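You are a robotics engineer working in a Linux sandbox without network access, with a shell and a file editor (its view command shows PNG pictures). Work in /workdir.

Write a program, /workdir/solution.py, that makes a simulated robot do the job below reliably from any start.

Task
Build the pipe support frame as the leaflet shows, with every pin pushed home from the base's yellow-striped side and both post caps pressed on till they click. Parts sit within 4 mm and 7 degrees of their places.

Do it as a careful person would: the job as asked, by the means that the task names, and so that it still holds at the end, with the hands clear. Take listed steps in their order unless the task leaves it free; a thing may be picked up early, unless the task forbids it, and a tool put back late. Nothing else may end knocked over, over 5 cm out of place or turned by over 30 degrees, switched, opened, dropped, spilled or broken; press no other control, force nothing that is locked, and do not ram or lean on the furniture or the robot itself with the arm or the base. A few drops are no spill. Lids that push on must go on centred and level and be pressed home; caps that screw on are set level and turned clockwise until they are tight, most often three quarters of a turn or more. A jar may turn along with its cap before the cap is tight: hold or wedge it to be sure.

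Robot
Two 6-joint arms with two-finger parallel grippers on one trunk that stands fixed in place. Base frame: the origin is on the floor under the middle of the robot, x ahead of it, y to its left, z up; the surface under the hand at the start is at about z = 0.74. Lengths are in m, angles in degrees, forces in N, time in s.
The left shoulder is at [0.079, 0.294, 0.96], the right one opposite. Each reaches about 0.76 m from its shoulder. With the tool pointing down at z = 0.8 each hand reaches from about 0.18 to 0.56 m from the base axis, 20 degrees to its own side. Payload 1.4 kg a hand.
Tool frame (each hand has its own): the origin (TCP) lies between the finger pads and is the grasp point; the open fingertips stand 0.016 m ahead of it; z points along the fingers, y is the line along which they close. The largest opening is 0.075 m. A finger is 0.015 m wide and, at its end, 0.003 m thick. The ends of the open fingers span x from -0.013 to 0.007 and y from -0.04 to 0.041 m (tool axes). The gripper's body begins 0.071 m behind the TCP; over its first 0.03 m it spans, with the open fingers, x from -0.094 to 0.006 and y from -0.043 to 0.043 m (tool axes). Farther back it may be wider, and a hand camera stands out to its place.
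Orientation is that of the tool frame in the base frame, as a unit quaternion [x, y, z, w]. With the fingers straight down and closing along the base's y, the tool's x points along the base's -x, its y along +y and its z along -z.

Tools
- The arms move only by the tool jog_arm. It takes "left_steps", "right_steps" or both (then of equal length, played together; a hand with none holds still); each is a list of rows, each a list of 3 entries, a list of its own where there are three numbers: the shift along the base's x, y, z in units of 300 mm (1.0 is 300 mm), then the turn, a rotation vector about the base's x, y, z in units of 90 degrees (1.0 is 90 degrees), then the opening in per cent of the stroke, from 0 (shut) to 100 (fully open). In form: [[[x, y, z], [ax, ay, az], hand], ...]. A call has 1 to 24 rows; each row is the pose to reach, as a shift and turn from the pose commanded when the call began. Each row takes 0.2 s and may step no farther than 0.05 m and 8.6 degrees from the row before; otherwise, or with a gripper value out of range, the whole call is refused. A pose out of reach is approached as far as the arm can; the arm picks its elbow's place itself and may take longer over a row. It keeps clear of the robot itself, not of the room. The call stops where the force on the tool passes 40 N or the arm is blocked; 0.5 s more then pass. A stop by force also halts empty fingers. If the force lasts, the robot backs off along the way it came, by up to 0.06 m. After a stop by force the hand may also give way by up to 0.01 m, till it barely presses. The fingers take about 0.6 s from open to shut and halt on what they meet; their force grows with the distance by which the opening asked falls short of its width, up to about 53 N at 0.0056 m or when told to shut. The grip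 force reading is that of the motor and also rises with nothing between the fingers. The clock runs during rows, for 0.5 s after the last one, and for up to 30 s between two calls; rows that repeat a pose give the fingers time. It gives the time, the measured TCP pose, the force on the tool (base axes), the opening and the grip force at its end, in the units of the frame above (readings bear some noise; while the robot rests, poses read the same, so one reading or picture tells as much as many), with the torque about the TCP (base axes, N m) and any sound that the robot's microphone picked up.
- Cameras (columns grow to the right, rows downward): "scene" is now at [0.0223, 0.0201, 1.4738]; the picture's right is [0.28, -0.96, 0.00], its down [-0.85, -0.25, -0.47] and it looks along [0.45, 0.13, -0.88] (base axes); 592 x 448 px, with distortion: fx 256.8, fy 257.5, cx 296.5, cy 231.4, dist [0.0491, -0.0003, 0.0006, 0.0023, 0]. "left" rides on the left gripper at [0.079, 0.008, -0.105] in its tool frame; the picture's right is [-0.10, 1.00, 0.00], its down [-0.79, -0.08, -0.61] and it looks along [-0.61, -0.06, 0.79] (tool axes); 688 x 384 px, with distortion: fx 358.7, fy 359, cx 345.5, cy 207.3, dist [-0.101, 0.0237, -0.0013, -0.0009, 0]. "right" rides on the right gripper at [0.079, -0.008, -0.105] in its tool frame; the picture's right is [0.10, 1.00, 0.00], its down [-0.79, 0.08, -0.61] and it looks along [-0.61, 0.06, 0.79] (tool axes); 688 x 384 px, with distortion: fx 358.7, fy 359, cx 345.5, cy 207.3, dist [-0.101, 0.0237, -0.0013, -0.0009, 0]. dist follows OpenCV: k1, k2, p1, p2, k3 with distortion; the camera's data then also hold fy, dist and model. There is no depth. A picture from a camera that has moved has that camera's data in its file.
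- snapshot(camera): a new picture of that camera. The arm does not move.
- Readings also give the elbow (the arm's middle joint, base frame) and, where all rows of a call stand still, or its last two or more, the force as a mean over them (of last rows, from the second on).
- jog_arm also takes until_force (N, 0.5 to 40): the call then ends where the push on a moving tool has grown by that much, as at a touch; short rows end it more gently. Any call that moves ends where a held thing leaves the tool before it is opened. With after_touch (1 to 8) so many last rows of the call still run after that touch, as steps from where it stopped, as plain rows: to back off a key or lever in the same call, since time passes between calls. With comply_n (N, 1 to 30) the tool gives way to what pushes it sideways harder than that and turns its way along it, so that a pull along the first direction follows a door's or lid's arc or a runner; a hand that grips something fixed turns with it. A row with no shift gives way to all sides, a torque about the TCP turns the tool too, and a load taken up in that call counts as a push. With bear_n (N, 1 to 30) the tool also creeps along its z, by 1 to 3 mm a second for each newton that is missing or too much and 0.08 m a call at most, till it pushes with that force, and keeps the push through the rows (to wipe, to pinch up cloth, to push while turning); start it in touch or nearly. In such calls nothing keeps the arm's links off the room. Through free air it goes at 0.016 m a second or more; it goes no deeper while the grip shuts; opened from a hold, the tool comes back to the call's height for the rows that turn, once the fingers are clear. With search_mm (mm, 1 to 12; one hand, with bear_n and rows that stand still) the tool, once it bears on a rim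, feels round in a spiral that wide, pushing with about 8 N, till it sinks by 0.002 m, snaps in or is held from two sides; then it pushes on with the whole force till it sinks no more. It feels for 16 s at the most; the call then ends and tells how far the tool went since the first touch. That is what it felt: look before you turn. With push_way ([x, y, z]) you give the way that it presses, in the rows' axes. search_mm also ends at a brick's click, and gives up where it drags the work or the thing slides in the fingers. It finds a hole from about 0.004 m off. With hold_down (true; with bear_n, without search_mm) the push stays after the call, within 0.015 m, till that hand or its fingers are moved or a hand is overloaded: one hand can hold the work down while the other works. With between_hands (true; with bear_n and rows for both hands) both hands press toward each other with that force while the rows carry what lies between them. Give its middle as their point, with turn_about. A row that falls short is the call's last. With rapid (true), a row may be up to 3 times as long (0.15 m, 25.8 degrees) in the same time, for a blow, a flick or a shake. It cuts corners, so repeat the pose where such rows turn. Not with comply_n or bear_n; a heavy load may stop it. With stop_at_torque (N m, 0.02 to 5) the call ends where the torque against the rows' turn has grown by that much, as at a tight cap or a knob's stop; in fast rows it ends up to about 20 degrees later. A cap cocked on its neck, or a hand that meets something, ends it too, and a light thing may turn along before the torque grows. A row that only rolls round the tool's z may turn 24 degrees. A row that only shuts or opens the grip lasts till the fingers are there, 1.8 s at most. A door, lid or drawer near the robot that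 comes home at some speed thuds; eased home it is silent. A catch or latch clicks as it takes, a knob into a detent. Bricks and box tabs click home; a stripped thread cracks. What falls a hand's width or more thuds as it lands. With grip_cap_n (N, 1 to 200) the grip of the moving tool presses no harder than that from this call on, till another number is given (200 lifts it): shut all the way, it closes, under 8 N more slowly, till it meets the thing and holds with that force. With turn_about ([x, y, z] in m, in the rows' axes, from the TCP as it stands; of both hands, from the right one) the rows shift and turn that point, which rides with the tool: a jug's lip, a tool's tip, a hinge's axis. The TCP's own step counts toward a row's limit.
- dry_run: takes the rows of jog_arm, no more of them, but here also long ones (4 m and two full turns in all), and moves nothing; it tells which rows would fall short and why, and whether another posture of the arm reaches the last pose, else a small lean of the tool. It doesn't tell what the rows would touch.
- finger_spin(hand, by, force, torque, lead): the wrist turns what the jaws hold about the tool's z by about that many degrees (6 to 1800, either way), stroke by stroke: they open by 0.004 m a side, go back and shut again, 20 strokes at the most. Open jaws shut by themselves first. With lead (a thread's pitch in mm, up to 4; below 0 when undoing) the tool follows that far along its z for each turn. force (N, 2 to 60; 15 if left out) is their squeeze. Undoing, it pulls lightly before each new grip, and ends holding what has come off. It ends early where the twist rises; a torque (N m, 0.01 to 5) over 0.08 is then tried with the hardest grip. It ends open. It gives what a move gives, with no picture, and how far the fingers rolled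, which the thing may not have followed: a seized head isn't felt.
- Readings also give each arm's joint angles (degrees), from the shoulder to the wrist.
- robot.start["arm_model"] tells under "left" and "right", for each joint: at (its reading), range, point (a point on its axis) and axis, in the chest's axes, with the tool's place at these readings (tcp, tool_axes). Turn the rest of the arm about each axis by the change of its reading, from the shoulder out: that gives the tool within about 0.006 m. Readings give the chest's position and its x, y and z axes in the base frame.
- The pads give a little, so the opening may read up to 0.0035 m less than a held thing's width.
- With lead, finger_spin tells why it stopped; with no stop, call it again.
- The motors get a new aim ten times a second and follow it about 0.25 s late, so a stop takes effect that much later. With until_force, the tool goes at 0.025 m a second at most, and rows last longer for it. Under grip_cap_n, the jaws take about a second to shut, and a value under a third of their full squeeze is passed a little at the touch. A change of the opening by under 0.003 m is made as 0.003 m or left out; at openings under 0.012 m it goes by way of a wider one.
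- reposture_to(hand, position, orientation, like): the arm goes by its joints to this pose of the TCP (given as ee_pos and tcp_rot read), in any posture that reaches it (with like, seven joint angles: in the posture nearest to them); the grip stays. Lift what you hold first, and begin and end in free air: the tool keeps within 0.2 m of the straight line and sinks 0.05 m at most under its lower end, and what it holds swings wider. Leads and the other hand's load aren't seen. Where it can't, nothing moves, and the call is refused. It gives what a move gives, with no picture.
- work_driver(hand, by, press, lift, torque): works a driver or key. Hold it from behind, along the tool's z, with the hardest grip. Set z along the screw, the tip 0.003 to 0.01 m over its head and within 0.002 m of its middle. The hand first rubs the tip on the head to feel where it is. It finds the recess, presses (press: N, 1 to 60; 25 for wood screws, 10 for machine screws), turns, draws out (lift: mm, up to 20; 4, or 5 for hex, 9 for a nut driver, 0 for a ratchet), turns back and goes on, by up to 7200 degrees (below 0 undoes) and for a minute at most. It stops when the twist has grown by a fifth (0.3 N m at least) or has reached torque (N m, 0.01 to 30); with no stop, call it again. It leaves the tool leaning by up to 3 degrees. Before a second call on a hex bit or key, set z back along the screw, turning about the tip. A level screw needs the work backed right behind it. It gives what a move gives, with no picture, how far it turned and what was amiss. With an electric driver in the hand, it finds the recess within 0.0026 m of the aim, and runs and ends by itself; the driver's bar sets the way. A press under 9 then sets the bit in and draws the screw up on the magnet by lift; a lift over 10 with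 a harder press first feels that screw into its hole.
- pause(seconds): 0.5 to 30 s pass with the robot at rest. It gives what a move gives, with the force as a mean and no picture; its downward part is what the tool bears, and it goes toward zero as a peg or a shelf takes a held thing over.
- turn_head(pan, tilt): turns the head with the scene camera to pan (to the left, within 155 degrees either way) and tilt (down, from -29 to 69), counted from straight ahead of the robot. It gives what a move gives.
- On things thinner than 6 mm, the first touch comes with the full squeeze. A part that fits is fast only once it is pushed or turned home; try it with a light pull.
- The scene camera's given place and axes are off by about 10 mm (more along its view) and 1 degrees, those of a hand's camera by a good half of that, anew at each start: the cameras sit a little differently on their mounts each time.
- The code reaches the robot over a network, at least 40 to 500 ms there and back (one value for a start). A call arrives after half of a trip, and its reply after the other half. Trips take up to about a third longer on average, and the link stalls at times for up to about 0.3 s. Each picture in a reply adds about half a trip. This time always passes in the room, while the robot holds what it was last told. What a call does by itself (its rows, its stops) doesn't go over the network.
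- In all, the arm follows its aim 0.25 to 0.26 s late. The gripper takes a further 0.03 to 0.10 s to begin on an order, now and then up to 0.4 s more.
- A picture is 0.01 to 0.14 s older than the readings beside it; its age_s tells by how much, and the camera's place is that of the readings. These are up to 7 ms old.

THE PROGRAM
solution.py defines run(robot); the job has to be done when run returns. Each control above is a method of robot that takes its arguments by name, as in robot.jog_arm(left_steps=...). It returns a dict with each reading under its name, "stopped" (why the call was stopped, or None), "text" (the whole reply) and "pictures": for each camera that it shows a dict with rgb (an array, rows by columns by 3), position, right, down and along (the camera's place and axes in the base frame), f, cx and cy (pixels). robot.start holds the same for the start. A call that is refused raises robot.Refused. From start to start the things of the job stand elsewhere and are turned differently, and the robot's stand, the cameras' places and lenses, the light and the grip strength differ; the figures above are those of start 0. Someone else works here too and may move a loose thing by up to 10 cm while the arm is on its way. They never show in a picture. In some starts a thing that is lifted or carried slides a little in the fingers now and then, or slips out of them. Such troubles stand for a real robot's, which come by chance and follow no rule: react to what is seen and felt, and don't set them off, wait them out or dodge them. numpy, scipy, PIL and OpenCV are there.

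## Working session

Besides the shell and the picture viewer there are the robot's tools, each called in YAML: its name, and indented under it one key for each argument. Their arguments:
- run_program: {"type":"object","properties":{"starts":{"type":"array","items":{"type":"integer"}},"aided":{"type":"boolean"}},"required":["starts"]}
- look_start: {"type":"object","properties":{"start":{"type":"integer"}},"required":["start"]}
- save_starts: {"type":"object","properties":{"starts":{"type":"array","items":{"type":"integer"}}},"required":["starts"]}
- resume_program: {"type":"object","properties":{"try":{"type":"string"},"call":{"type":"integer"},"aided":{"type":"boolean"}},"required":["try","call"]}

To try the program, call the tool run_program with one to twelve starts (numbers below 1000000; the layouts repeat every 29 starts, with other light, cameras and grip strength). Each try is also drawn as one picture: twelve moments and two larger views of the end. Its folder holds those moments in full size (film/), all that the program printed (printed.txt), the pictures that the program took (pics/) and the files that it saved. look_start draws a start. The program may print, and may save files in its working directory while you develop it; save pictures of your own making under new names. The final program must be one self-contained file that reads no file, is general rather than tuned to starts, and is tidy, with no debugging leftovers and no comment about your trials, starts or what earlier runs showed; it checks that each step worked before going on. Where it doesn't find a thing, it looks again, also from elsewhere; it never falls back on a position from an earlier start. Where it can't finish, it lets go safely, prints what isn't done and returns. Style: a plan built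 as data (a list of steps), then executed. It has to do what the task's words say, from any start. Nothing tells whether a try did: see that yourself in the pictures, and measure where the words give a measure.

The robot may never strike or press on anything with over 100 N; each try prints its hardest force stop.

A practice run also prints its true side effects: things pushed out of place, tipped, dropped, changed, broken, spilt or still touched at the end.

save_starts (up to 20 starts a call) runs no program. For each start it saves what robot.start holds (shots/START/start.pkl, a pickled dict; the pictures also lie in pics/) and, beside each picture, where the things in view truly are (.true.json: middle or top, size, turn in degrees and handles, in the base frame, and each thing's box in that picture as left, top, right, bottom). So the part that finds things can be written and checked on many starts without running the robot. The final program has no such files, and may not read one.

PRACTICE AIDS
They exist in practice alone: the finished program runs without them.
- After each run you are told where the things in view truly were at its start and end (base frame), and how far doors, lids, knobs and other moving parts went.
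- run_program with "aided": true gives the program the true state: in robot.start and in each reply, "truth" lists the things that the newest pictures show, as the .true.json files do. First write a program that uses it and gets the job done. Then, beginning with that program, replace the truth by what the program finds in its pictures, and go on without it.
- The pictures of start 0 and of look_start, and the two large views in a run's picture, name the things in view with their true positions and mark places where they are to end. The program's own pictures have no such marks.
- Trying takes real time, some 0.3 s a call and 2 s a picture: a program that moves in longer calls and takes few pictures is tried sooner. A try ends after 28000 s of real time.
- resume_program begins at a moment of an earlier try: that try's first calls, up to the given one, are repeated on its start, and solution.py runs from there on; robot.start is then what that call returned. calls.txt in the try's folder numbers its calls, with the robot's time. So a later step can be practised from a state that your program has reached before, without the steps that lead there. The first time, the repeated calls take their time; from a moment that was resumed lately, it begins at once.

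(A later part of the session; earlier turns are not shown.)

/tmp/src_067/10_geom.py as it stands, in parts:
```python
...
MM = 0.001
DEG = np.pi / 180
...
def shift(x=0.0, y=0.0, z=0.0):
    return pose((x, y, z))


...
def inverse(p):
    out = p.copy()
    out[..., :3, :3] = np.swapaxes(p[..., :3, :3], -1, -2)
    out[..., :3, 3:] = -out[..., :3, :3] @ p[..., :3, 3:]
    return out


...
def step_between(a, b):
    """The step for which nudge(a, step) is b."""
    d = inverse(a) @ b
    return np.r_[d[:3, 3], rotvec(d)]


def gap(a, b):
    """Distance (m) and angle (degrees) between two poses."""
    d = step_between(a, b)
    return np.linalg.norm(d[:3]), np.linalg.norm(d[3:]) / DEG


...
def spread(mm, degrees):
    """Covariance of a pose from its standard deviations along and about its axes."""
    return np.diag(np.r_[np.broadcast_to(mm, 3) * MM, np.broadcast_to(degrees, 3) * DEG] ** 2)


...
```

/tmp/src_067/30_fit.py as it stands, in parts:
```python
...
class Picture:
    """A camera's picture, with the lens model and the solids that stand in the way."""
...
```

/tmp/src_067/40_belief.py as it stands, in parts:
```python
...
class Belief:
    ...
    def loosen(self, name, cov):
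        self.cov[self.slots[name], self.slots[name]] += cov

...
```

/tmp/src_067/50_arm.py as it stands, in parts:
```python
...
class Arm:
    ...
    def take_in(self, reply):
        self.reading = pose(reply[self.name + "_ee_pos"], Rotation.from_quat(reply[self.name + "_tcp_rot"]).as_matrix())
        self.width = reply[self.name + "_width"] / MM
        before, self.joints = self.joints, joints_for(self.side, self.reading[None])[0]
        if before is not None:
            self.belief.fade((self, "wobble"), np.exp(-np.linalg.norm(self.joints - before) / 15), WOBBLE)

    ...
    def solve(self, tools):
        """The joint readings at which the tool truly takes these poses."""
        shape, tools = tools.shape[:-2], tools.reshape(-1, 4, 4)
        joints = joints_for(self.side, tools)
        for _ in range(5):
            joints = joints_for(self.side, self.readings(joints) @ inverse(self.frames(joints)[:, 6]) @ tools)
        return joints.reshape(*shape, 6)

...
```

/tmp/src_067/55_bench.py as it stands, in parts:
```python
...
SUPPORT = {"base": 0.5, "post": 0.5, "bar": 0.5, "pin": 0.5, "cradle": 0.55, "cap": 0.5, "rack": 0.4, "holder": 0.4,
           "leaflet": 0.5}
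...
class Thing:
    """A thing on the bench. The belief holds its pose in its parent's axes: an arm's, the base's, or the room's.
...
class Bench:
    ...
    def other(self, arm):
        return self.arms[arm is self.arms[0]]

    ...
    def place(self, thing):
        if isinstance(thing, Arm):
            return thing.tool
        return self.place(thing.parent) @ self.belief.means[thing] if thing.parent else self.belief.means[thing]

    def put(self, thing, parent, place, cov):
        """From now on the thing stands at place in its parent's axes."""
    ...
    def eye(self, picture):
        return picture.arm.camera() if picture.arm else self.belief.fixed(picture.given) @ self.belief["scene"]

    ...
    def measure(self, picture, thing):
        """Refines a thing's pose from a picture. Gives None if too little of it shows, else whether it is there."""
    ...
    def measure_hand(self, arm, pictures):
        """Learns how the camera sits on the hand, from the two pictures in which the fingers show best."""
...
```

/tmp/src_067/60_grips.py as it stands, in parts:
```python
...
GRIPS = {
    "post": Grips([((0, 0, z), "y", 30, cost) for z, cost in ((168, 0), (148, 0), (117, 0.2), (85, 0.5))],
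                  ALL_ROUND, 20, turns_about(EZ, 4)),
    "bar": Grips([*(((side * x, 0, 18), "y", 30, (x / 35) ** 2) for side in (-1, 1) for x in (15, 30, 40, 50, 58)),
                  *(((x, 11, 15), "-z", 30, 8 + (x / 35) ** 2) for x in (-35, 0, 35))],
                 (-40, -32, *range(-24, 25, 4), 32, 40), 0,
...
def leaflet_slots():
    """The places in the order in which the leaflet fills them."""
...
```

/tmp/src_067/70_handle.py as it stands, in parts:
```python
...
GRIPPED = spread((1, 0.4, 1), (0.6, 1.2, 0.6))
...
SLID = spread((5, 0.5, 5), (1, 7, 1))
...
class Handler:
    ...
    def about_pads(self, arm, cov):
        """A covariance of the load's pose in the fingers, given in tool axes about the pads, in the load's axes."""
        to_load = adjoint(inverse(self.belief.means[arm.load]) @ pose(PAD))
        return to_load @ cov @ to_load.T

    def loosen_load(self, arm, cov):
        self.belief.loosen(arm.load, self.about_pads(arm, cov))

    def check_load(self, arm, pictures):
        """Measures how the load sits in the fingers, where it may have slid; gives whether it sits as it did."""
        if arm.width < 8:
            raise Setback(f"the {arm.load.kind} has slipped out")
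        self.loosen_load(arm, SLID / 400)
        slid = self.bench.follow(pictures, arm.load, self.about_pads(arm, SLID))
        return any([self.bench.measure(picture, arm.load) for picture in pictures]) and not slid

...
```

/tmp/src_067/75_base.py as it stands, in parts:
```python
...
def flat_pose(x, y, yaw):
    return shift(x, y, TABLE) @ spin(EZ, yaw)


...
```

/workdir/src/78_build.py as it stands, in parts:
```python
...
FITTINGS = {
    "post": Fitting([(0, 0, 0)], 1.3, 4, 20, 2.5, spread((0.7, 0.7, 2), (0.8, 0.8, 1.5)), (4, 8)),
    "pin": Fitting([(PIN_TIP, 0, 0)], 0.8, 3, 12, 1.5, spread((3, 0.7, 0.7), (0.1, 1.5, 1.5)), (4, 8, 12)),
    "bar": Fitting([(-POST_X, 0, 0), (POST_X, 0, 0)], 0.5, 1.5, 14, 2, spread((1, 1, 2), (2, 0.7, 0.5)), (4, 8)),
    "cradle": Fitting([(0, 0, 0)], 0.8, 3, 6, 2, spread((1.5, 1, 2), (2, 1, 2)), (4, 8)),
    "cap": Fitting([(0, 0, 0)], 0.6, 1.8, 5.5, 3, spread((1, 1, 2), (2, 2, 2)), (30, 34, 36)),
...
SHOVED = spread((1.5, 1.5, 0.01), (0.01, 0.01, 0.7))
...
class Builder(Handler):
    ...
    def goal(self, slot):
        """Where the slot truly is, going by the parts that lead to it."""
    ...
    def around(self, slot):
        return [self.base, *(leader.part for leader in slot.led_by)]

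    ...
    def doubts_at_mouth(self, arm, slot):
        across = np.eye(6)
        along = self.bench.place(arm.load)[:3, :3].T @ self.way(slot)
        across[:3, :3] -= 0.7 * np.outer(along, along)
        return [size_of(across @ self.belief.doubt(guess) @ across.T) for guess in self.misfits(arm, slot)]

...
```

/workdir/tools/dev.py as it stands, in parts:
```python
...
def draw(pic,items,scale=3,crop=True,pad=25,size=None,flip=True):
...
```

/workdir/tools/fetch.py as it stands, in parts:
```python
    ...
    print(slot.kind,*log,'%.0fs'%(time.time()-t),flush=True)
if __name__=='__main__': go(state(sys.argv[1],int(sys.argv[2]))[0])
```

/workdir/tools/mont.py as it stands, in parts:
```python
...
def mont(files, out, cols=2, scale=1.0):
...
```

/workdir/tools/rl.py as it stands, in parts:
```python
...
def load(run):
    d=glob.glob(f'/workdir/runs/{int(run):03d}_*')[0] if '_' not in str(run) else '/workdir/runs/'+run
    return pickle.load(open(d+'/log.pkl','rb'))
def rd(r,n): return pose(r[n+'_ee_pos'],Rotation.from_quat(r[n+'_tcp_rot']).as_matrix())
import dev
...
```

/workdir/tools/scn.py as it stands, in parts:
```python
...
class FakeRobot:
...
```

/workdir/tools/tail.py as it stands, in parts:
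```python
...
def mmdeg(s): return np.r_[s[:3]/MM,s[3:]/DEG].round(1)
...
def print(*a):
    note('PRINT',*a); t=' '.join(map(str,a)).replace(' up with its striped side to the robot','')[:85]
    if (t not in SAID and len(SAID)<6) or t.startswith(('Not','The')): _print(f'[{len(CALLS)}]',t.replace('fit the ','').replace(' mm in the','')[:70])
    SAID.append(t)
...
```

```bash
cd /workdir && cat > tools/caprp.py <<'E'
from scn import *
import os
CASES={502:dict(b0=(.349,.084,-15),b1=(.448,.064,-98),arm=0,pics=(1015,1020,1022,(1025,1026),(1028,1029)),first=940),
       495:dict(b0=(.401,-.056,-172),b1=(.45,-.106,-84),arm=1,pics=(876,880,882,(884,885),(887,888)),first=807)}
def build(n):
    C=CASES[n]; b=Bench(FakeRobot(n)); b.caution=1; D=f'/workdir/runs/062_start{n}/pics/'
    mount={a:inverse(a.reading)@b.lenses[a.name].given for a in b.arms}
    F={int(os.path.basename(f).split('_')[0]):f[:-4] for f in glob.glob(D+'*.png') if 'scene' not in f}
    def pic(i,width=75):
        a=b.arms[F[i].endswith('right')]; p=Picture(dict(json.load(open(F[i]+'.json')),rgb=cv2.imread(F[i]+'.png')[...,::-1]),a)
        r=p.given@inverse(mount[a]); a.take_in({a.name+'_ee_pos':r[:3,3],a.name+'_tcp_rot':Rotation.from_matrix(r[:3,:3]).as_quat(),a.name+'_width':width*MM}); a.command=a.joints
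        o=b.other(a); b.lenses[a.name]=p; return p
    def solo(i):
        p=pic(i); o=b.other(p.arm); o.joints=o.solve(o.parking); return p
    base=b.put(Thing('base'),None,flat_pose(*C['b0']),spread((1,1,.2),(.05,.05,.5))); ids=sorted(i for i in F if i>0)
    P={a:[] for a in b.arms}
    for i in ids[:12]: p=solo(i); P[p.arm].append(p); b.measure(p,base)
    for a in b.arms: b.measure_hand(a,P[a])
    b.put(base,None,flat_pose(*C['b1']),spread((1,1,.2),(.05,.05,.5))); S=leaflet_slots(); B=Builder(b,S)
    for s in S[:2]: s.part=b.put(Thing('post'),base,s.place,FITTINGS['post'].seated/2)
    for s in S[2:12]: s.part=b.put(Thing(s.kind),base,s.place,FITTINGS[s.kind].seated)
    k=0
    for i in ids:
        if 330<i<C['pics'][0]:
            p=solo(i); b.belief.loosen(base,SHOVED/9)
            k+=sum(bool(b.measure(p,t)) for t in (base,S[0].part,S[1].part))
    arm=b.arms[C['arm']]; pic(C['pics'][2],35); slot=S[12]; G=GRIPS['cap']; goal=shift(z=.018)@B.goal(slot)
    d=[(gap(goal@t@h,arm.tool)[1],i) for i,h in enumerate(G.holds[:36]) for t in G.twins]; hold=G.holds[min(d)[1]]
    cap=b.put(Thing('cap'),arm,inverse(hold),spread(0,0)); B.loosen_load(arm,GRIPPED)
    return B,arm,cap,slot,pic,solo,C
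if __name__=='__main__':
  for n in (502,495):
    B,arm,cap,slot,pic,solo,C=build(n); b=B.bench; h0=b.belief.means[cap]; print('==',n); ims=[]
    _m=b.match
    def match(p,t,slack=0):
        f=_m(p,t,slack)
        if t is cap and (LOG or p.arm is not arm): print('      ',p.arm.name,'wide' if np.ndim(slack) and slack[0,0]>1e-6 else '',f'n{f.points} sup {f.support:.2f} sur {f.surprise:.0f} fr {f.freedom:.1f}')
        return f
    b.match=match; LOG=False
    for e in C['pics']:
        ps=[pic(i,75 if k==0 else 35) for k,i in enumerate(e)] if type(e) is tuple else [pic(e,35)]
        if len(ps)==1: o=b.other(arm); o.joints=o.solve(o.parking)
        seen=[b.measure(p,t) for p in ps for t in B.around(slot)] if e!=C['pics'][0] else []
        ok=B.check_load(arm,ps); P=b.place(cap)
        print(e,'steady',ok,seen,'moved',mmdeg(step_between(h0,b.belief.means[cap])),'tilt',round(np.degrees(np.arccos(P[2,2])),1),'doubt',np.round(np.array(B.doubts_at_mouth(arm,slot))/MM,2))
E
tools/py tools/caprp.py
```

```text
== 502
1015 steady True [] moved [ 0.4 -0.2  0.8 -0.   0.5  0.1] tilt 9.7 doubt [1.5]
1020 steady False [True, None] moved [ 1.  -0.2 -2.  -0.5  1.5 -0.2] tilt 7.5 doubt [0.8]
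1022 steady True [True, None] moved [ 1.1 -0.3 -2.3 -0.5  1.5 -0.3] tilt 1.6 doubt [0.8]
       right wide n92 sup 0.41 sur 13 fr 2.7
       right  n96 sup 0.34 sur 9 fr 0.0
       right  n92 sup 0.41 sur 3 fr 0.0
       right  n93 sup 0.66 sur 33 fr 0.3
       right  n93 sup 0.68 sur 16 fr 0.7
(1025, 1026) steady False [None, True, True, None] moved [-2.   0.   1.1 -0.3  9.2  0.1] tilt 6.1 doubt [0.5]
       right wide n91 sup 0.70 sur 2 fr 2.6
       right  n90 sup 0.70 sur 3 fr 0.0
       right  n91 sup 0.70 sur 0 fr 0.0
       right  n89 sup 0.56 sur 24 fr 0.0
       right  n90 sup 0.70 sur 3 fr 0.0
(1028, 1029) steady True [None, True, True, None] moved [-2.   0.   1.4 -0.2  9.5  0.4] tilt 6.4 doubt [0.5]
== 495
876 steady True [] moved [ 0.4  0.1 -0.3  0.2  0.8  0.1] tilt 0.9 doubt [1.]
880 steady True [True, True] moved [ 0.3 -0.1  0.  -0.1  1.1 -0.1] tilt 0.1 doubt [0.5]
882 steady False [True, None] moved [  4.6  -0.5   1.2  -0.1 -15.3  -0.1] tilt 16.2 doubt [0.8]
       left wide n94 sup 0.62 sur 7 fr 2.3
       left  n97 sup 0.48 sur 10 fr 0.2
       left  n90 sup 0.63 sur 1 fr 0.4
       left  n97 sup 0.48 sur 10 fr 0.3
       left  n97 sup 0.48 sur 10 fr 0.2
(884, 885) steady True [True, True, True, None] moved [  4.8  -0.5   1.3  -0.1 -15.8  -0.1] tilt 16.7 doubt [0.7]
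       left wide n136 sup 0.42 sur 21 fr 2.4
       left  n94 sup 0.43 sur 11 fr 0.0
       left  n137 sup 0.42 sur 0 fr 0.0
       left  n97 sup 0.34 sur 16 fr 0.0
       left  n94 sup 0.43 sur 11 fr 0.0
(887, 888) steady True [True, True, True, None] moved [  4.9  -0.5   1.4  -0.1 -16.2  -0.1] tilt 17.1 doubt [0.7]
```

```bash
cd /workdir; cat > /tmp/c2.py <<'E'
from caprp import *
ims=[]
for n,ids in ((495,(876,880,882)),(502,(1015,1020,1022))):
    B,arm,cap,slot,pic,solo,C=build(n); b=B.bench; h0=b.belief.means[cap]
    for i in ids:
        p=pic(i,35); o=b.other(arm); o.joints=o.solve(o.parking)
        if i==ids[0]: B.check_load(arm,[p]); h0=b.belief.means[cap]; 
        S=B.about_pads(arm,SLID); f0=b.match(p,cap); f1=b.match(p,cap,S); pr=inverse(b.eye(p).mean)@b.place(cap)
        print(n,i,f'stay n{f0.points} sup {f0.support:.2f} sur {f0.surprise:.0f}',mmdeg(step_between(pr,f0.place)),f'| wide n{f1.points} sup {f1.support:.2f} sur {f1.surprise:.0f}',mmdeg(step_between(pr,f1.place)))
        if i!=ids[0]: ims+=[draw(p,[(cap.shape,pr)],scale=3,pad=10,flip=False),draw(p,[(cap.shape,f1.place)],scale=3,pad=10,flip=False)]
mont(ims,'/workdir/view/a.png',4,0.85)
E
tools/py /tmp/c2.py; grep -h -B2 -A1 "MOVED cap" runs/04[2-9]*/notes.txt runs/05*/notes.txt runs/061*/notes.txt | grep -E "MOVED|held" | awk '{$1="";print}' | sed 's/fit [0-9]* //; s/cap held //; s/ fr .*//' | tr '\n' ';' | cut -c1-3000
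```

```text
495 876 stay n76 sup 0.88 sur 0 [ 0.   0.1 -0.2  0.2  0.3  0.1] | wide n76 sup 0.89 sur 0 [-0.2  0.2 -0.3  0.4  1.5  0.1]
495 880 stay n76 sup 0.80 sur 1 [-0.3 -0.3  0.4 -0.3  0.3 -0.3] | wide n76 sup 0.81 sur 2 [-0.8 -0.6  1.4 -1.2  1.2 -0.6]
495 882 stay n75 sup 0.76 sur 3 [ 0.1 -0.6  0.1 -0.1 -0.7 -0. ] | wide n45 sup 0.91 sur 5 [  3.7  -0.5   1.4  -0.  -14.8  -0.1]
502 1015 stay n46 sup 0.92 sur 0 [-0.  -0.   0.3  0.   0.1  0. ] | wide n51 sup 0.95 sur 1 [-2.   0.1  0.1  0.1  7.6  0. ]
502 1020 stay n45 sup 0.79 sur 1 [-0.2 -0.2  0.6 -0.   0.2 -0. ] | wide n49 sup 0.88 sur 1 [ 0.6 -0.1 -2.6 -0.4  0.9 -0.3]
502 1022 stay n45 sup 0.83 sur 2 [ 0.1 -0.5  0.3  0.1 -0.3  0. ] | wide n45 sup 0.84 sur 1 [ 0.8 -0.5  0.8  0.3 -2.3 -0. ]
 MOVED cap [ 0.8 -0.2 0.5 -0.4 -1.8 -2.8]; right n81 sup 0.73 sur 0.3; MOVED cap [22.2 -1.8 1.4 -0. -0. -1.6]; MOVED cap [-28.3 2.9 -0.3 0. 0. 0.5]; MOVED cap [ 1.1 0.1 1.6 0.2 10.1 -1. ]; right n72 sup 0.95 sur 0.1; MOVED cap [ 5.4 -5.5 -17.1 -4.5 4.2 -0.7]; MOVED cap [ 5.3 0.5 -13.8 7.5 -12.3 -4.6]; MOVED cap [ 4. -1.2 -14.9 -0.2 1.7 -0.1]; MOVED cap [ 0.9 -2. -0.2 0. 0. -30. ]; MOVED cap [-4.1 2. 1.5 2.8 7.2 0.9]; left n54 sup 0.82 sur 1.5; MOVED cap [ 2.6 -0.5 -4.7 0. -7.9 0.1]; left n41 sup 0.88 sur 0.1; MOVED cap [ -3.7 -9.9 -0.2 0.1 0. -24.1]; left n92 sup 0.54 sur 0.1; MOVED cap [-7.3 0.2 -7.9 0.3 18.2 -0.3]; left n74 sup 0.66 sur 0.0; MOVED cap [ 1.5 0.7 9.1 -0.1 -19.8 0.8]; right n36 sup 0.86 sur 0.3; MOVED cap [ 0.4 0.2 8.4 0. -14.9 -0.1]; right n51 sup 0.72 sur 0.2; left n92 sup 0.52 sur 15.0; MOVED cap [-14.3 0.3 4.3 0.4 -11.9 -0.3]; left n106 sup 0.61 sur 0.3; left n104 sup 0.27 sur 2.1; MOVED cap [ 13.8 -0. -11.2 -0.1 3.8 0.7]; left n92 sup 0.58 sur 0.3; left n94 sup 0.52 sur 13.7; MOVED cap [-2. -0.2 -2.1 0.1 13.2 0.2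]; left n90 sup 0.68 sur 0.0; right n75 sup 0.79 sur 0.4; MOVED cap [ 0.5 -0.5 0.1 -0. -2.1 0.1]; right n52 sup 0.91 sur 0.0; left n90 sup 0.19 sur 2.1; MOVED cap [-0. -0.7 -2.5 -0.8 0.7 -0.8]; left n90 sup 0.58 sur 0.4; left n76 sup 0.57 sur 2.0; MOVED cap [ 0.4 0.6 0.2 -0. -1.3 -0. ]; left n68 sup 0.69 sur 1.1; right n74 sup 0.48 sur 0.7; MOVED cap [ 2.6 0.7 -2.4 0.1 -4.3 0.3]; right n48 sup 0.71 sur 0.1; left n73 sup 0.60 sur 0.5; MOVED cap [ 2.5 -0.1 1.2 0.1 -11.1 0.1]; left n44 sup 0.88 sur 0.6; left n92 sup 0.26 sur 1.3; MOVED cap [-0.8 0.1 -3.5 0.3 0.4 -0. ]; left n94 sup 0.60 sur 0.0;
```

View /workdir/view/a.png

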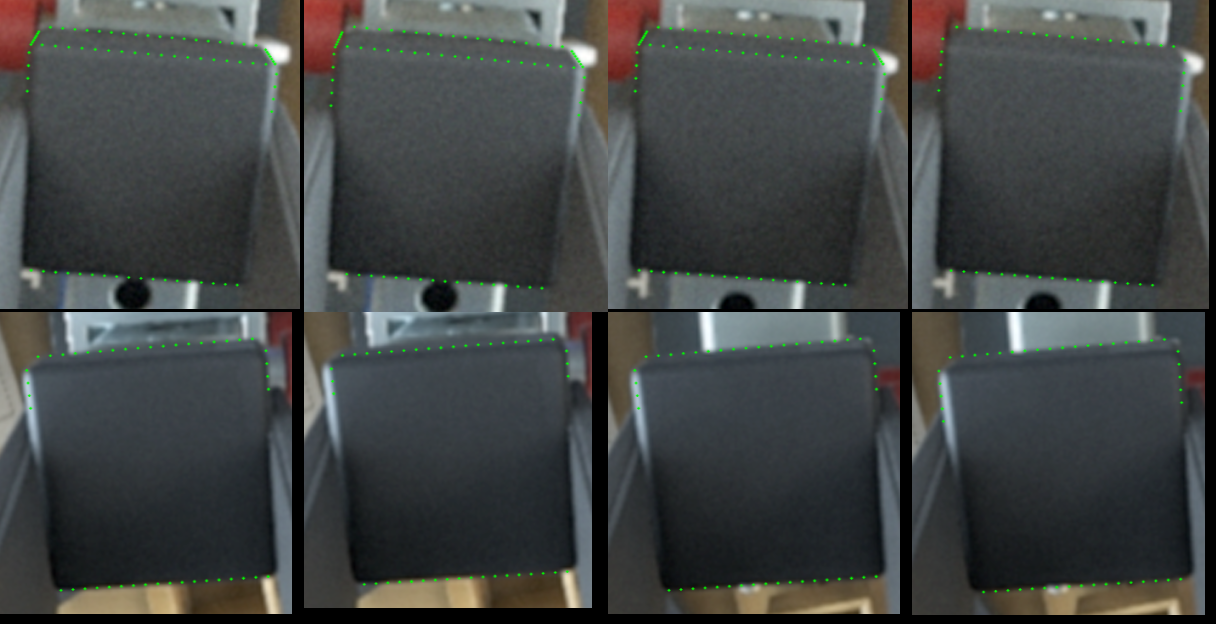

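```bash
cd /workdir && cat > /tmp/c3.py <<'E'
from rl import *
from collections import defaultdict
R=defaultdict(list)
for f in sorted(glob.glob('/workdir/runs/0[5-6]*/log.pkl')):
    if int(f.split('/')[-2][:3])<53: continue
    F=pickle.load(open(f,'rb'))['fits']
    for a,s,o in zip(F,F[1:],F[2:]):
        if a['wide'] and not s['wide'] and o['wide'] and a['call']==s['call']==o['call'] and a['kind']==s['kind']==o['kind']:
            w=lambda x:x['support']-.004*x['surprise']; sc=lambda x:w(x)*x['points']/(x['points']+10); T=SUPPORT[a['kind']]
            if sc(o)>max(sc(s)+.08,T-.05):
                m=(w(o)-T)*o['points']-(w(s)-T)*s['points']; d=step_between(s['prior'],o['place'])
                R[a['kind'],a['held']].append((round(m),f"{s['support']:.2f}/{s['points']}>{o['support']:.2f}/{o['points']} {np.linalg.norm(d[:3])/MM:.0f}mm {np.linalg.norm(d[3:])/DEG:.0f}d"))
for k,v in R.items():
    v.sort(); print(k,len(v),'margins',[m for m,_ in v][:14]); print('     ','; '.join(t for m,t in v if m<=10))
E
tools/py /tmp/c3.py
```

```text
('pin', True) 73 margins [6, 8, 9, 9, 9, 9, 10, 10, 10, 10, 11, 11, 11, 11]
      0.75/92>0.85/84 1mm 3d; 0.72/102>0.79/96 1mm 3d; 0.62/109>0.73/93 3mm 3d; 0.66/90>0.77/81 6mm 3d; 0.69/98>0.78/97 3mm 1d; 0.74/95>0.83/94 2mm 3d; 0.59/103>0.71/95 2mm 2d; 0.60/106>0.69/98 3mm 2d; 0.66/138>0.76/123 5mm 1d; 0.66/151>0.75/136 4mm 1d
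('pin', False) 9 margins [11, 13, 14, 14, 15, 15, 17, 18, 28]
      
('post', True) 7 margins [11, 19, 37, 39, 41, 42, 77]
      
('cap', True) 5 margins [7, 9, 12, 33, 36]
      0.57/76>0.67/68 1mm 2d; 0.60/73>0.87/44 3mm 11d
('cradle', True) 8 margins [12, 16, 21, 23, 61, 62, 74, 75]
      
('bar', True) 13 margins [7, 7, 8, 10, 12, 16, 20, 24, 34, 51, 57, 57, 80]
      0.65/66>0.75/67 3mm 2d; 0.79/75>0.88/72 3mm 2d; 0.79/72>0.87/72 2mm 3d; 0.74/77>0.83/82 5mm 3d
('post', False) 3 margins [12, 21, 70]
      
('cradle', False) 2 margins [16, 124]
      
('bar', False) 6 margins [19, 23, 32, 39, 87, 92]
      
('base', False) 1 margins [16]
      
```

```bash
cd /workdir; ls; cat src/55_bench.py; df -h /workdir | tail -1
```

```text
__pycache__
pics
runs
shots
solution.py
src
start0
tools
view


# ---------------------------------------------------------------- the bench: things, arms and cameras

FIT_FLOOR = spread(0.3, 0.1)
MOUNT_DOUBT = spread((5, 4, 6), 0.6)
NUDGED = spread((25, 25, 0.3), (0.05, 0.05, 12))
SUPPORT = {"base": 0.5, "post": 0.5, "bar": 0.5, "pin": 0.5, "cradle": 0.55, "cap": 0.5, "rack": 0.4, "holder": 0.4,
           "leaflet": 0.5}


def size_of(cov):
    """How far off, in m, a point some 2 cm from a pose's origin may be."""
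    return np.sqrt(np.diag(cov) @ [1, 1, 1, 4e-4, 4e-4, 4e-4] / 3)


class Thing:
    """A thing on the bench. The belief holds its pose in its parent's axes: an arm's, the base's, or the room's.

    Its credit is 1 once it has been seen from close by, and falls below 0 when it is missed.
    """

    def __init__(self, kind):
        self.kind, self.shape, self.parent, self.credit = kind, SHAPES[kind], None, 0
        self.lie, self.tried = None, []

    @property
    def loose(self):
        return self.parent is None and self.kind in GRIPS

    def distrust(self):
        self.credit = min(self.credit, 0)


class Bench:
    def __init__(self, robot):
        self.robot, self.belief, self.rng = robot, Belief(), np.random.default_rng(0)
        self.things, self.keep_out, self.caution, self.clicked = [], [], 1.6, False
        self.arms = [Arm(self, "left", 1), Arm(self, "right", -1)]
        carriers = {"scene": None, **{arm.name: arm for arm in self.arms}}
        self.lenses = {name: Picture(robot.start["pictures"][name], arm) for name, arm in carriers.items()}
        self.table_edges = None
        self.belief.set("scene", np.eye(4), spread((6, 6, 11), 0.9))
        for arm in self.arms:
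            arm.take_in(robot.start)
            arm.command = arm.joints
            near_enough = Fit(arm.reading, np.diag([1 / 0.007 ** 2] * 3 + [0] * 3))
            self.belief.learn(arm.guess(), near_enough, FIT_FLOOR)

    def other(self, arm):
        return self.arms[arm is self.arms[0]]

    def of_kind(self, kind):
        return [thing for thing in self.things if thing.kind == kind]

    def guess(self, thing):
        if isinstance(thing, Arm):
            return thing.guess()
        return self.guess(thing.parent) @ self.belief[thing] if thing.parent else self.belief[thing]

    def place(self, thing):
        if isinstance(thing, Arm):
            return thing.tool
        return self.place(thing.parent) @ self.belief.means[thing] if thing.parent else self.belief.means[thing]

    def put(self, thing, parent, place, cov):
        """From now on the thing stands at place in its parent's axes."""
        for arm in self.arms:
            arm.load = thing if arm is parent else None if arm.load is thing else arm.load
        thing.parent = parent
        self.belief.set(thing, place, cov)
        if thing not in self.things:
            self.things.append(thing)
        return thing

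    def lose(self, thing):
        """Forgets a thing that is no longer where it was."""
        self.put(thing, None, np.eye(4), spread(0, 0))
        self.things.remove(thing)

    def bodies(self, things):
        return [(self.place(thing), thing.shape.bulk) for thing in things]

    def obstacles(self, arm=None, but=(), more=(), arms=True):
        """All that the arm has to keep clear of, but for some things, and with more bodies."""
        bodies = self.bodies(thing for thing in self.things if thing not in but and not (arm and thing.parent is arm))
        others = self.other(arm).bodies() if arm and arms else []
        return Obstacles([(np.eye(4), ROOM), *self.keep_out, *bodies, *others, *more])

    def table_room(self, points):
        """How far inside the job's part of the table top some points lie."""
        return -(points[..., :2] @ self.table_edges[:, :2].T + self.table_edges[:, 2]).max(axis=-1)

    def gap_to_fixtures(self, thing, places):
        """The least room between a thing at some places and all that is not to be moved."""
        fixtures = self.bodies(other for other in self.things if not (other.parent or other.loose or other is thing))
        return Obstacles(self.keep_out + fixtures).room([(places.reshape(-1, 4, 4), thing.shape.skin, 0)]).min()

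    def loose_in(self, bodies, within=0.012):
        """The loose parts that lie in or close by some boxes."""
        obstacles = Obstacles(bodies)
        return [part for part in self.things
                if part.loose and obstacles.room([(self.place(part)[None], part.shape.skin, 0)])[0] < within]

    def bumped(self, arms):
        """Some hands have met what they weren't to meet, which may have shifted the base or the parts round them."""
        for part in self.loose_in([arm.bodies()[0] for arm in arms], 0.04):
            part.distrust()
        for base in self.of_kind("base"):
            self.belief.loosen(base, NUDGED / 25)

    def jog(self, paths, touching=False):
        """Leads arms through equally long runs of postures. Unless they are touching, their trims follow their lag."""
        count = len(next(iter(paths.values())))
        for first in range(0, count, 22):
            pieces = {arm: path[first:first + 22] for arm, path in paths.items()}
            reply = self.robot.jog_arm(**{arm.name + "_steps": arm.rows(piece) for arm, piece in pieces.items()})
            self.clicked |= any(sound in str(reply.get("heard")) for sound in ("snap", "click"))
            for arm in self.arms:
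                arm.take_in(reply)
            cut_short = reply["stopped"] or any("hand out of reach" in key for key in reply)
            for arm, piece in pieces.items():
                arm.command = piece[-1] + arm.trim
                if cut_short:
                    arm.take_in(self.robot.pause(seconds=0.5))
                    arm.command, arm.trim = arm.joints, np.zeros(6)
                elif first + 22 >= count and not touching:
                    way = unit((arm.readings(arm.command)[0] - arm.reading)[:3, 3])
                    arm.take_up_lag(free=arm.push(reply, way) < HELD_UP)
            if reply["stopped"]:
                self.bumped(paths)
                raise Setback(reply["stopped"])
            if cut_short:
                break
        return reply

    # ------------------------------------------------------------ seeing

    def snap(self, arm=None):
        """A picture by a hand's camera, or by the scene camera."""
        name = arm.name if arm else "scene"
        picture = self.lenses[name] = Picture(self.robot.snapshot(camera=name)["pictures"][name], arm)
        return picture

    def eye(self, picture):
        return picture.arm.camera() if picture.arm else self.belief.fixed(picture.given) @ self.belief["scene"]

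    def screens(self, arm, but=()):
        """What may stand between the arm's camera and a thing, other than its own hand."""
        found = [(self.place(thing), thing.shape.solids, 0.8 * MM) for thing in self.things if thing not in but]
        for other in self.arms:
            if other is not arm:
                limbs = other.bodies()[1:]
                found.append((other.tool, hand_solids(round(other.width)), 3 * MM))
                found += [(place, [Solid(list(itertools.product(*bulk[0])))], 0) for place, bulk in limbs]
        return found + [(np.eye(4), [STAND], 3 * MM)]

    def screen_off(self, picture, camera, screens, place, shape, slack=0.0):
        """Tells the picture which of the screens may hide a shape at place from a camera."""
        back = inverse(camera)
        picture.blockers = []
        if picture.arm:
            hand = inverse(self.belief.means[picture.arm, "camera"])
            picture.blockers.append((hand, hand_solids(round(picture.arm.width)), 1.2 * MM))
        target = apply(back @ place, shape.skin)
        seen = picture.project(target)
        low, high, far = seen.min(axis=0) - 8 - slack, seen.max(axis=0) + 8 + slack, target[:, 2].max()
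        for where, solids, margin in screens:
            corners = apply(back @ where, np.vstack([solid.corners for solid in solids]))
            pixels = picture.project(corners)
            if corners[:, 2].min() < far and corners[:, 2].max() > 0 and (
                    corners[:, 2].min() < 0.02 or ((pixels.max(axis=0) > low) & (pixels.min(axis=0) < high)).all()):
                picture.blockers.append((back @ where, solids, margin))

    def match(self, picture, thing, slack=0):
        """Fits a thing in a picture; slack is the covariance of a move that it may have made."""
        eye = self.eye(picture)
        guess = eye.inverse() @ self.guess(thing)
        self.screen_off(picture, eye.mean, self.screens(picture.arm, [thing]), self.place(thing), thing.shape, 40)
        return fit(picture, thing.shape, guess.mean, self.belief.doubt(guess) + FIT_FLOOR + slack)

    def measure(self, picture, thing):
        """Refines a thing's pose from a picture. Gives None if too little of it shows, else whether it is there."""
        found = self.match(picture, thing)
        if found.points < 12 + 15 * found.freedom:
            return None
        if found.support < SUPPORT[thing.kind] or found.worth < SUPPORT[thing.kind] - 0.04 or found.surprise > 30:
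            return False
        self.belief.learn(self.eye(picture).inverse() @ self.guess(thing), found, FIT_FLOOR)
        return True

    def follow(self, pictures, thing, slack):
        """Looks whether a thing has made a move of covariance slack, and takes that over. Gives whether it has."""
        means, start = self.belief.means, self.belief.means[thing]
        back = start @ inverse(self.place(thing))
        options = [back @ self.eye(picture).mean @ self.match(picture, thing, slack).place for picture in pictures]
        scores = []
        for option in (start, *options):
            means[thing] = option
            fits = [self.match(picture, thing, 0 if option is start else slack / 100) for picture in pictures]
            scores.append(np.mean([found.worth * found.points / (found.points + 10) for found in fits]))
        best = int(np.argmax(scores[1:]))
        moved = scores[1 + best] > max(scores[0] + 0.08, SUPPORT[thing.kind] - 0.05)
        means[thing] = options[best] if moved else start
        if moved:
            self.belief.loosen(thing, slack / 10)
        return moved

    def measure_hand(self, arm, pictures):
        """Learns how the camera sits on the hand, from the two pictures in which the fingers show best."""
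        fits = []
        for picture in pictures:
            picture.blockers = []
            fits.append(fit(picture, hand_shape(round(arm.width)), inverse(MOUNTS[arm.name]), MOUNT_DOUBT, 4))
        for found in sorted(fits, key=lambda found: found.support)[-2:]:
            if found.support > 0.6:
                self.belief.learn(self.belief[arm, "camera"].inverse(), found, spread((0.7, 0.3, 1.2), 0.3))

    def look(self, arm, thing, slack, landmarks=()):
        """Takes a picture and measures a thing that may have moved by slack; gives whether it was seen."""
        picture = self.snap(arm)
        for landmark in landmarks:
            self.measure(picture, landmark)
        self.follow([picture], thing, slack)
        if self.measure(picture, thing):
            return True
        self.belief.loosen(thing, slack / 10)
        return bool(self.measure(picture, thing))

    def viewpoints(self, arm, point, distances, more=()):
        """Tool poses, free to take, from which the arm's camera has a point in the part that the fingers leave open."""
        mount = self.belief.means[arm, "camera"]
        yaws = np.arange(-100, 101, 25) - 25 * arm.side + self.rng.uniform(-12, 12)
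        tools = np.array([pose(point) @ tool_turn(yaw, pitch) @ pose(-apply(mount, unit([0, -0.22, 1]) * distance))
                          for yaw in yaws for pitch in (-15, 0, 15, 30, 45) for distance in distances])
        obstacles, margin = self.obstacles(arm, more=more), self.caution * 0.018
        cost = sum(arm.rate(tools[:, None], obstacles, opening, margin, 2 * margin) for opening in (STROKE, 20))
        joints = arm.solve(tools)
        return tools[np.isfinite(cost) & (np.abs(joints[:, 5]) < 100) & (joints[:, 2] > STRETCHED + 4)]

    def best_view(self, arm, point, things, wanted, more=(), unlike=()):
        """The tool pose, unlike some, from which a look at the things leaves least doubt about the wanted guesses."""
        tools = self.viewpoints(arm, point, (0.17, 0.23, 0.31), more)
        tools = tools[[all(gap(tool, other)[1] > 20 for other in unlike) for tool in tools]] if len(tools) else tools
        tools = tools[self.rng.permutation(len(tools))[:36]]
        picture, mount = self.lenses[arm.name], self.belief.means[arm, "camera"]
        guesses = [self.guess(thing) for thing in things]
        screens = [self.screens(arm, [thing]) for thing in things]
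        here, best = arm.joints, (np.inf, None)
        for tool, joints in zip(tools, arm.solve(tools)):
            arm.joints = joints
            eye = arm.camera().inverse()
            arm.joints = here
            slopes, noises = [], []
            for thing, guess, screen in zip(things, guesses, screens):
                self.screen_off(picture, tool @ mount, screen, guess.mean, thing.shape)
                outline = Outline(picture, thing.shape, (eye @ guess).mean)
                if len(outline.at) >= 20:
                    jacobian = outline.jacobian()
                    slopes.append((eye @ guess).slope)
                    noises.append(np.linalg.inv((jacobian.T * outline.weight) @ jacobian + np.eye(6)) + FIT_FLOOR)
            if slopes:
                left = [self.belief.doubt_after(guess, np.vstack(slopes), block_diag(*noises)) for guess in wanted]
                score = max(map(size_of, left)) * (1 + 0.3 * np.linalg.norm((joints - here) * LEVERS))
                best = min(best, (score, tool), key=lambda pair: pair[0])
        return best[1]
/dev/vda        252G   21G   62G  25% /
```

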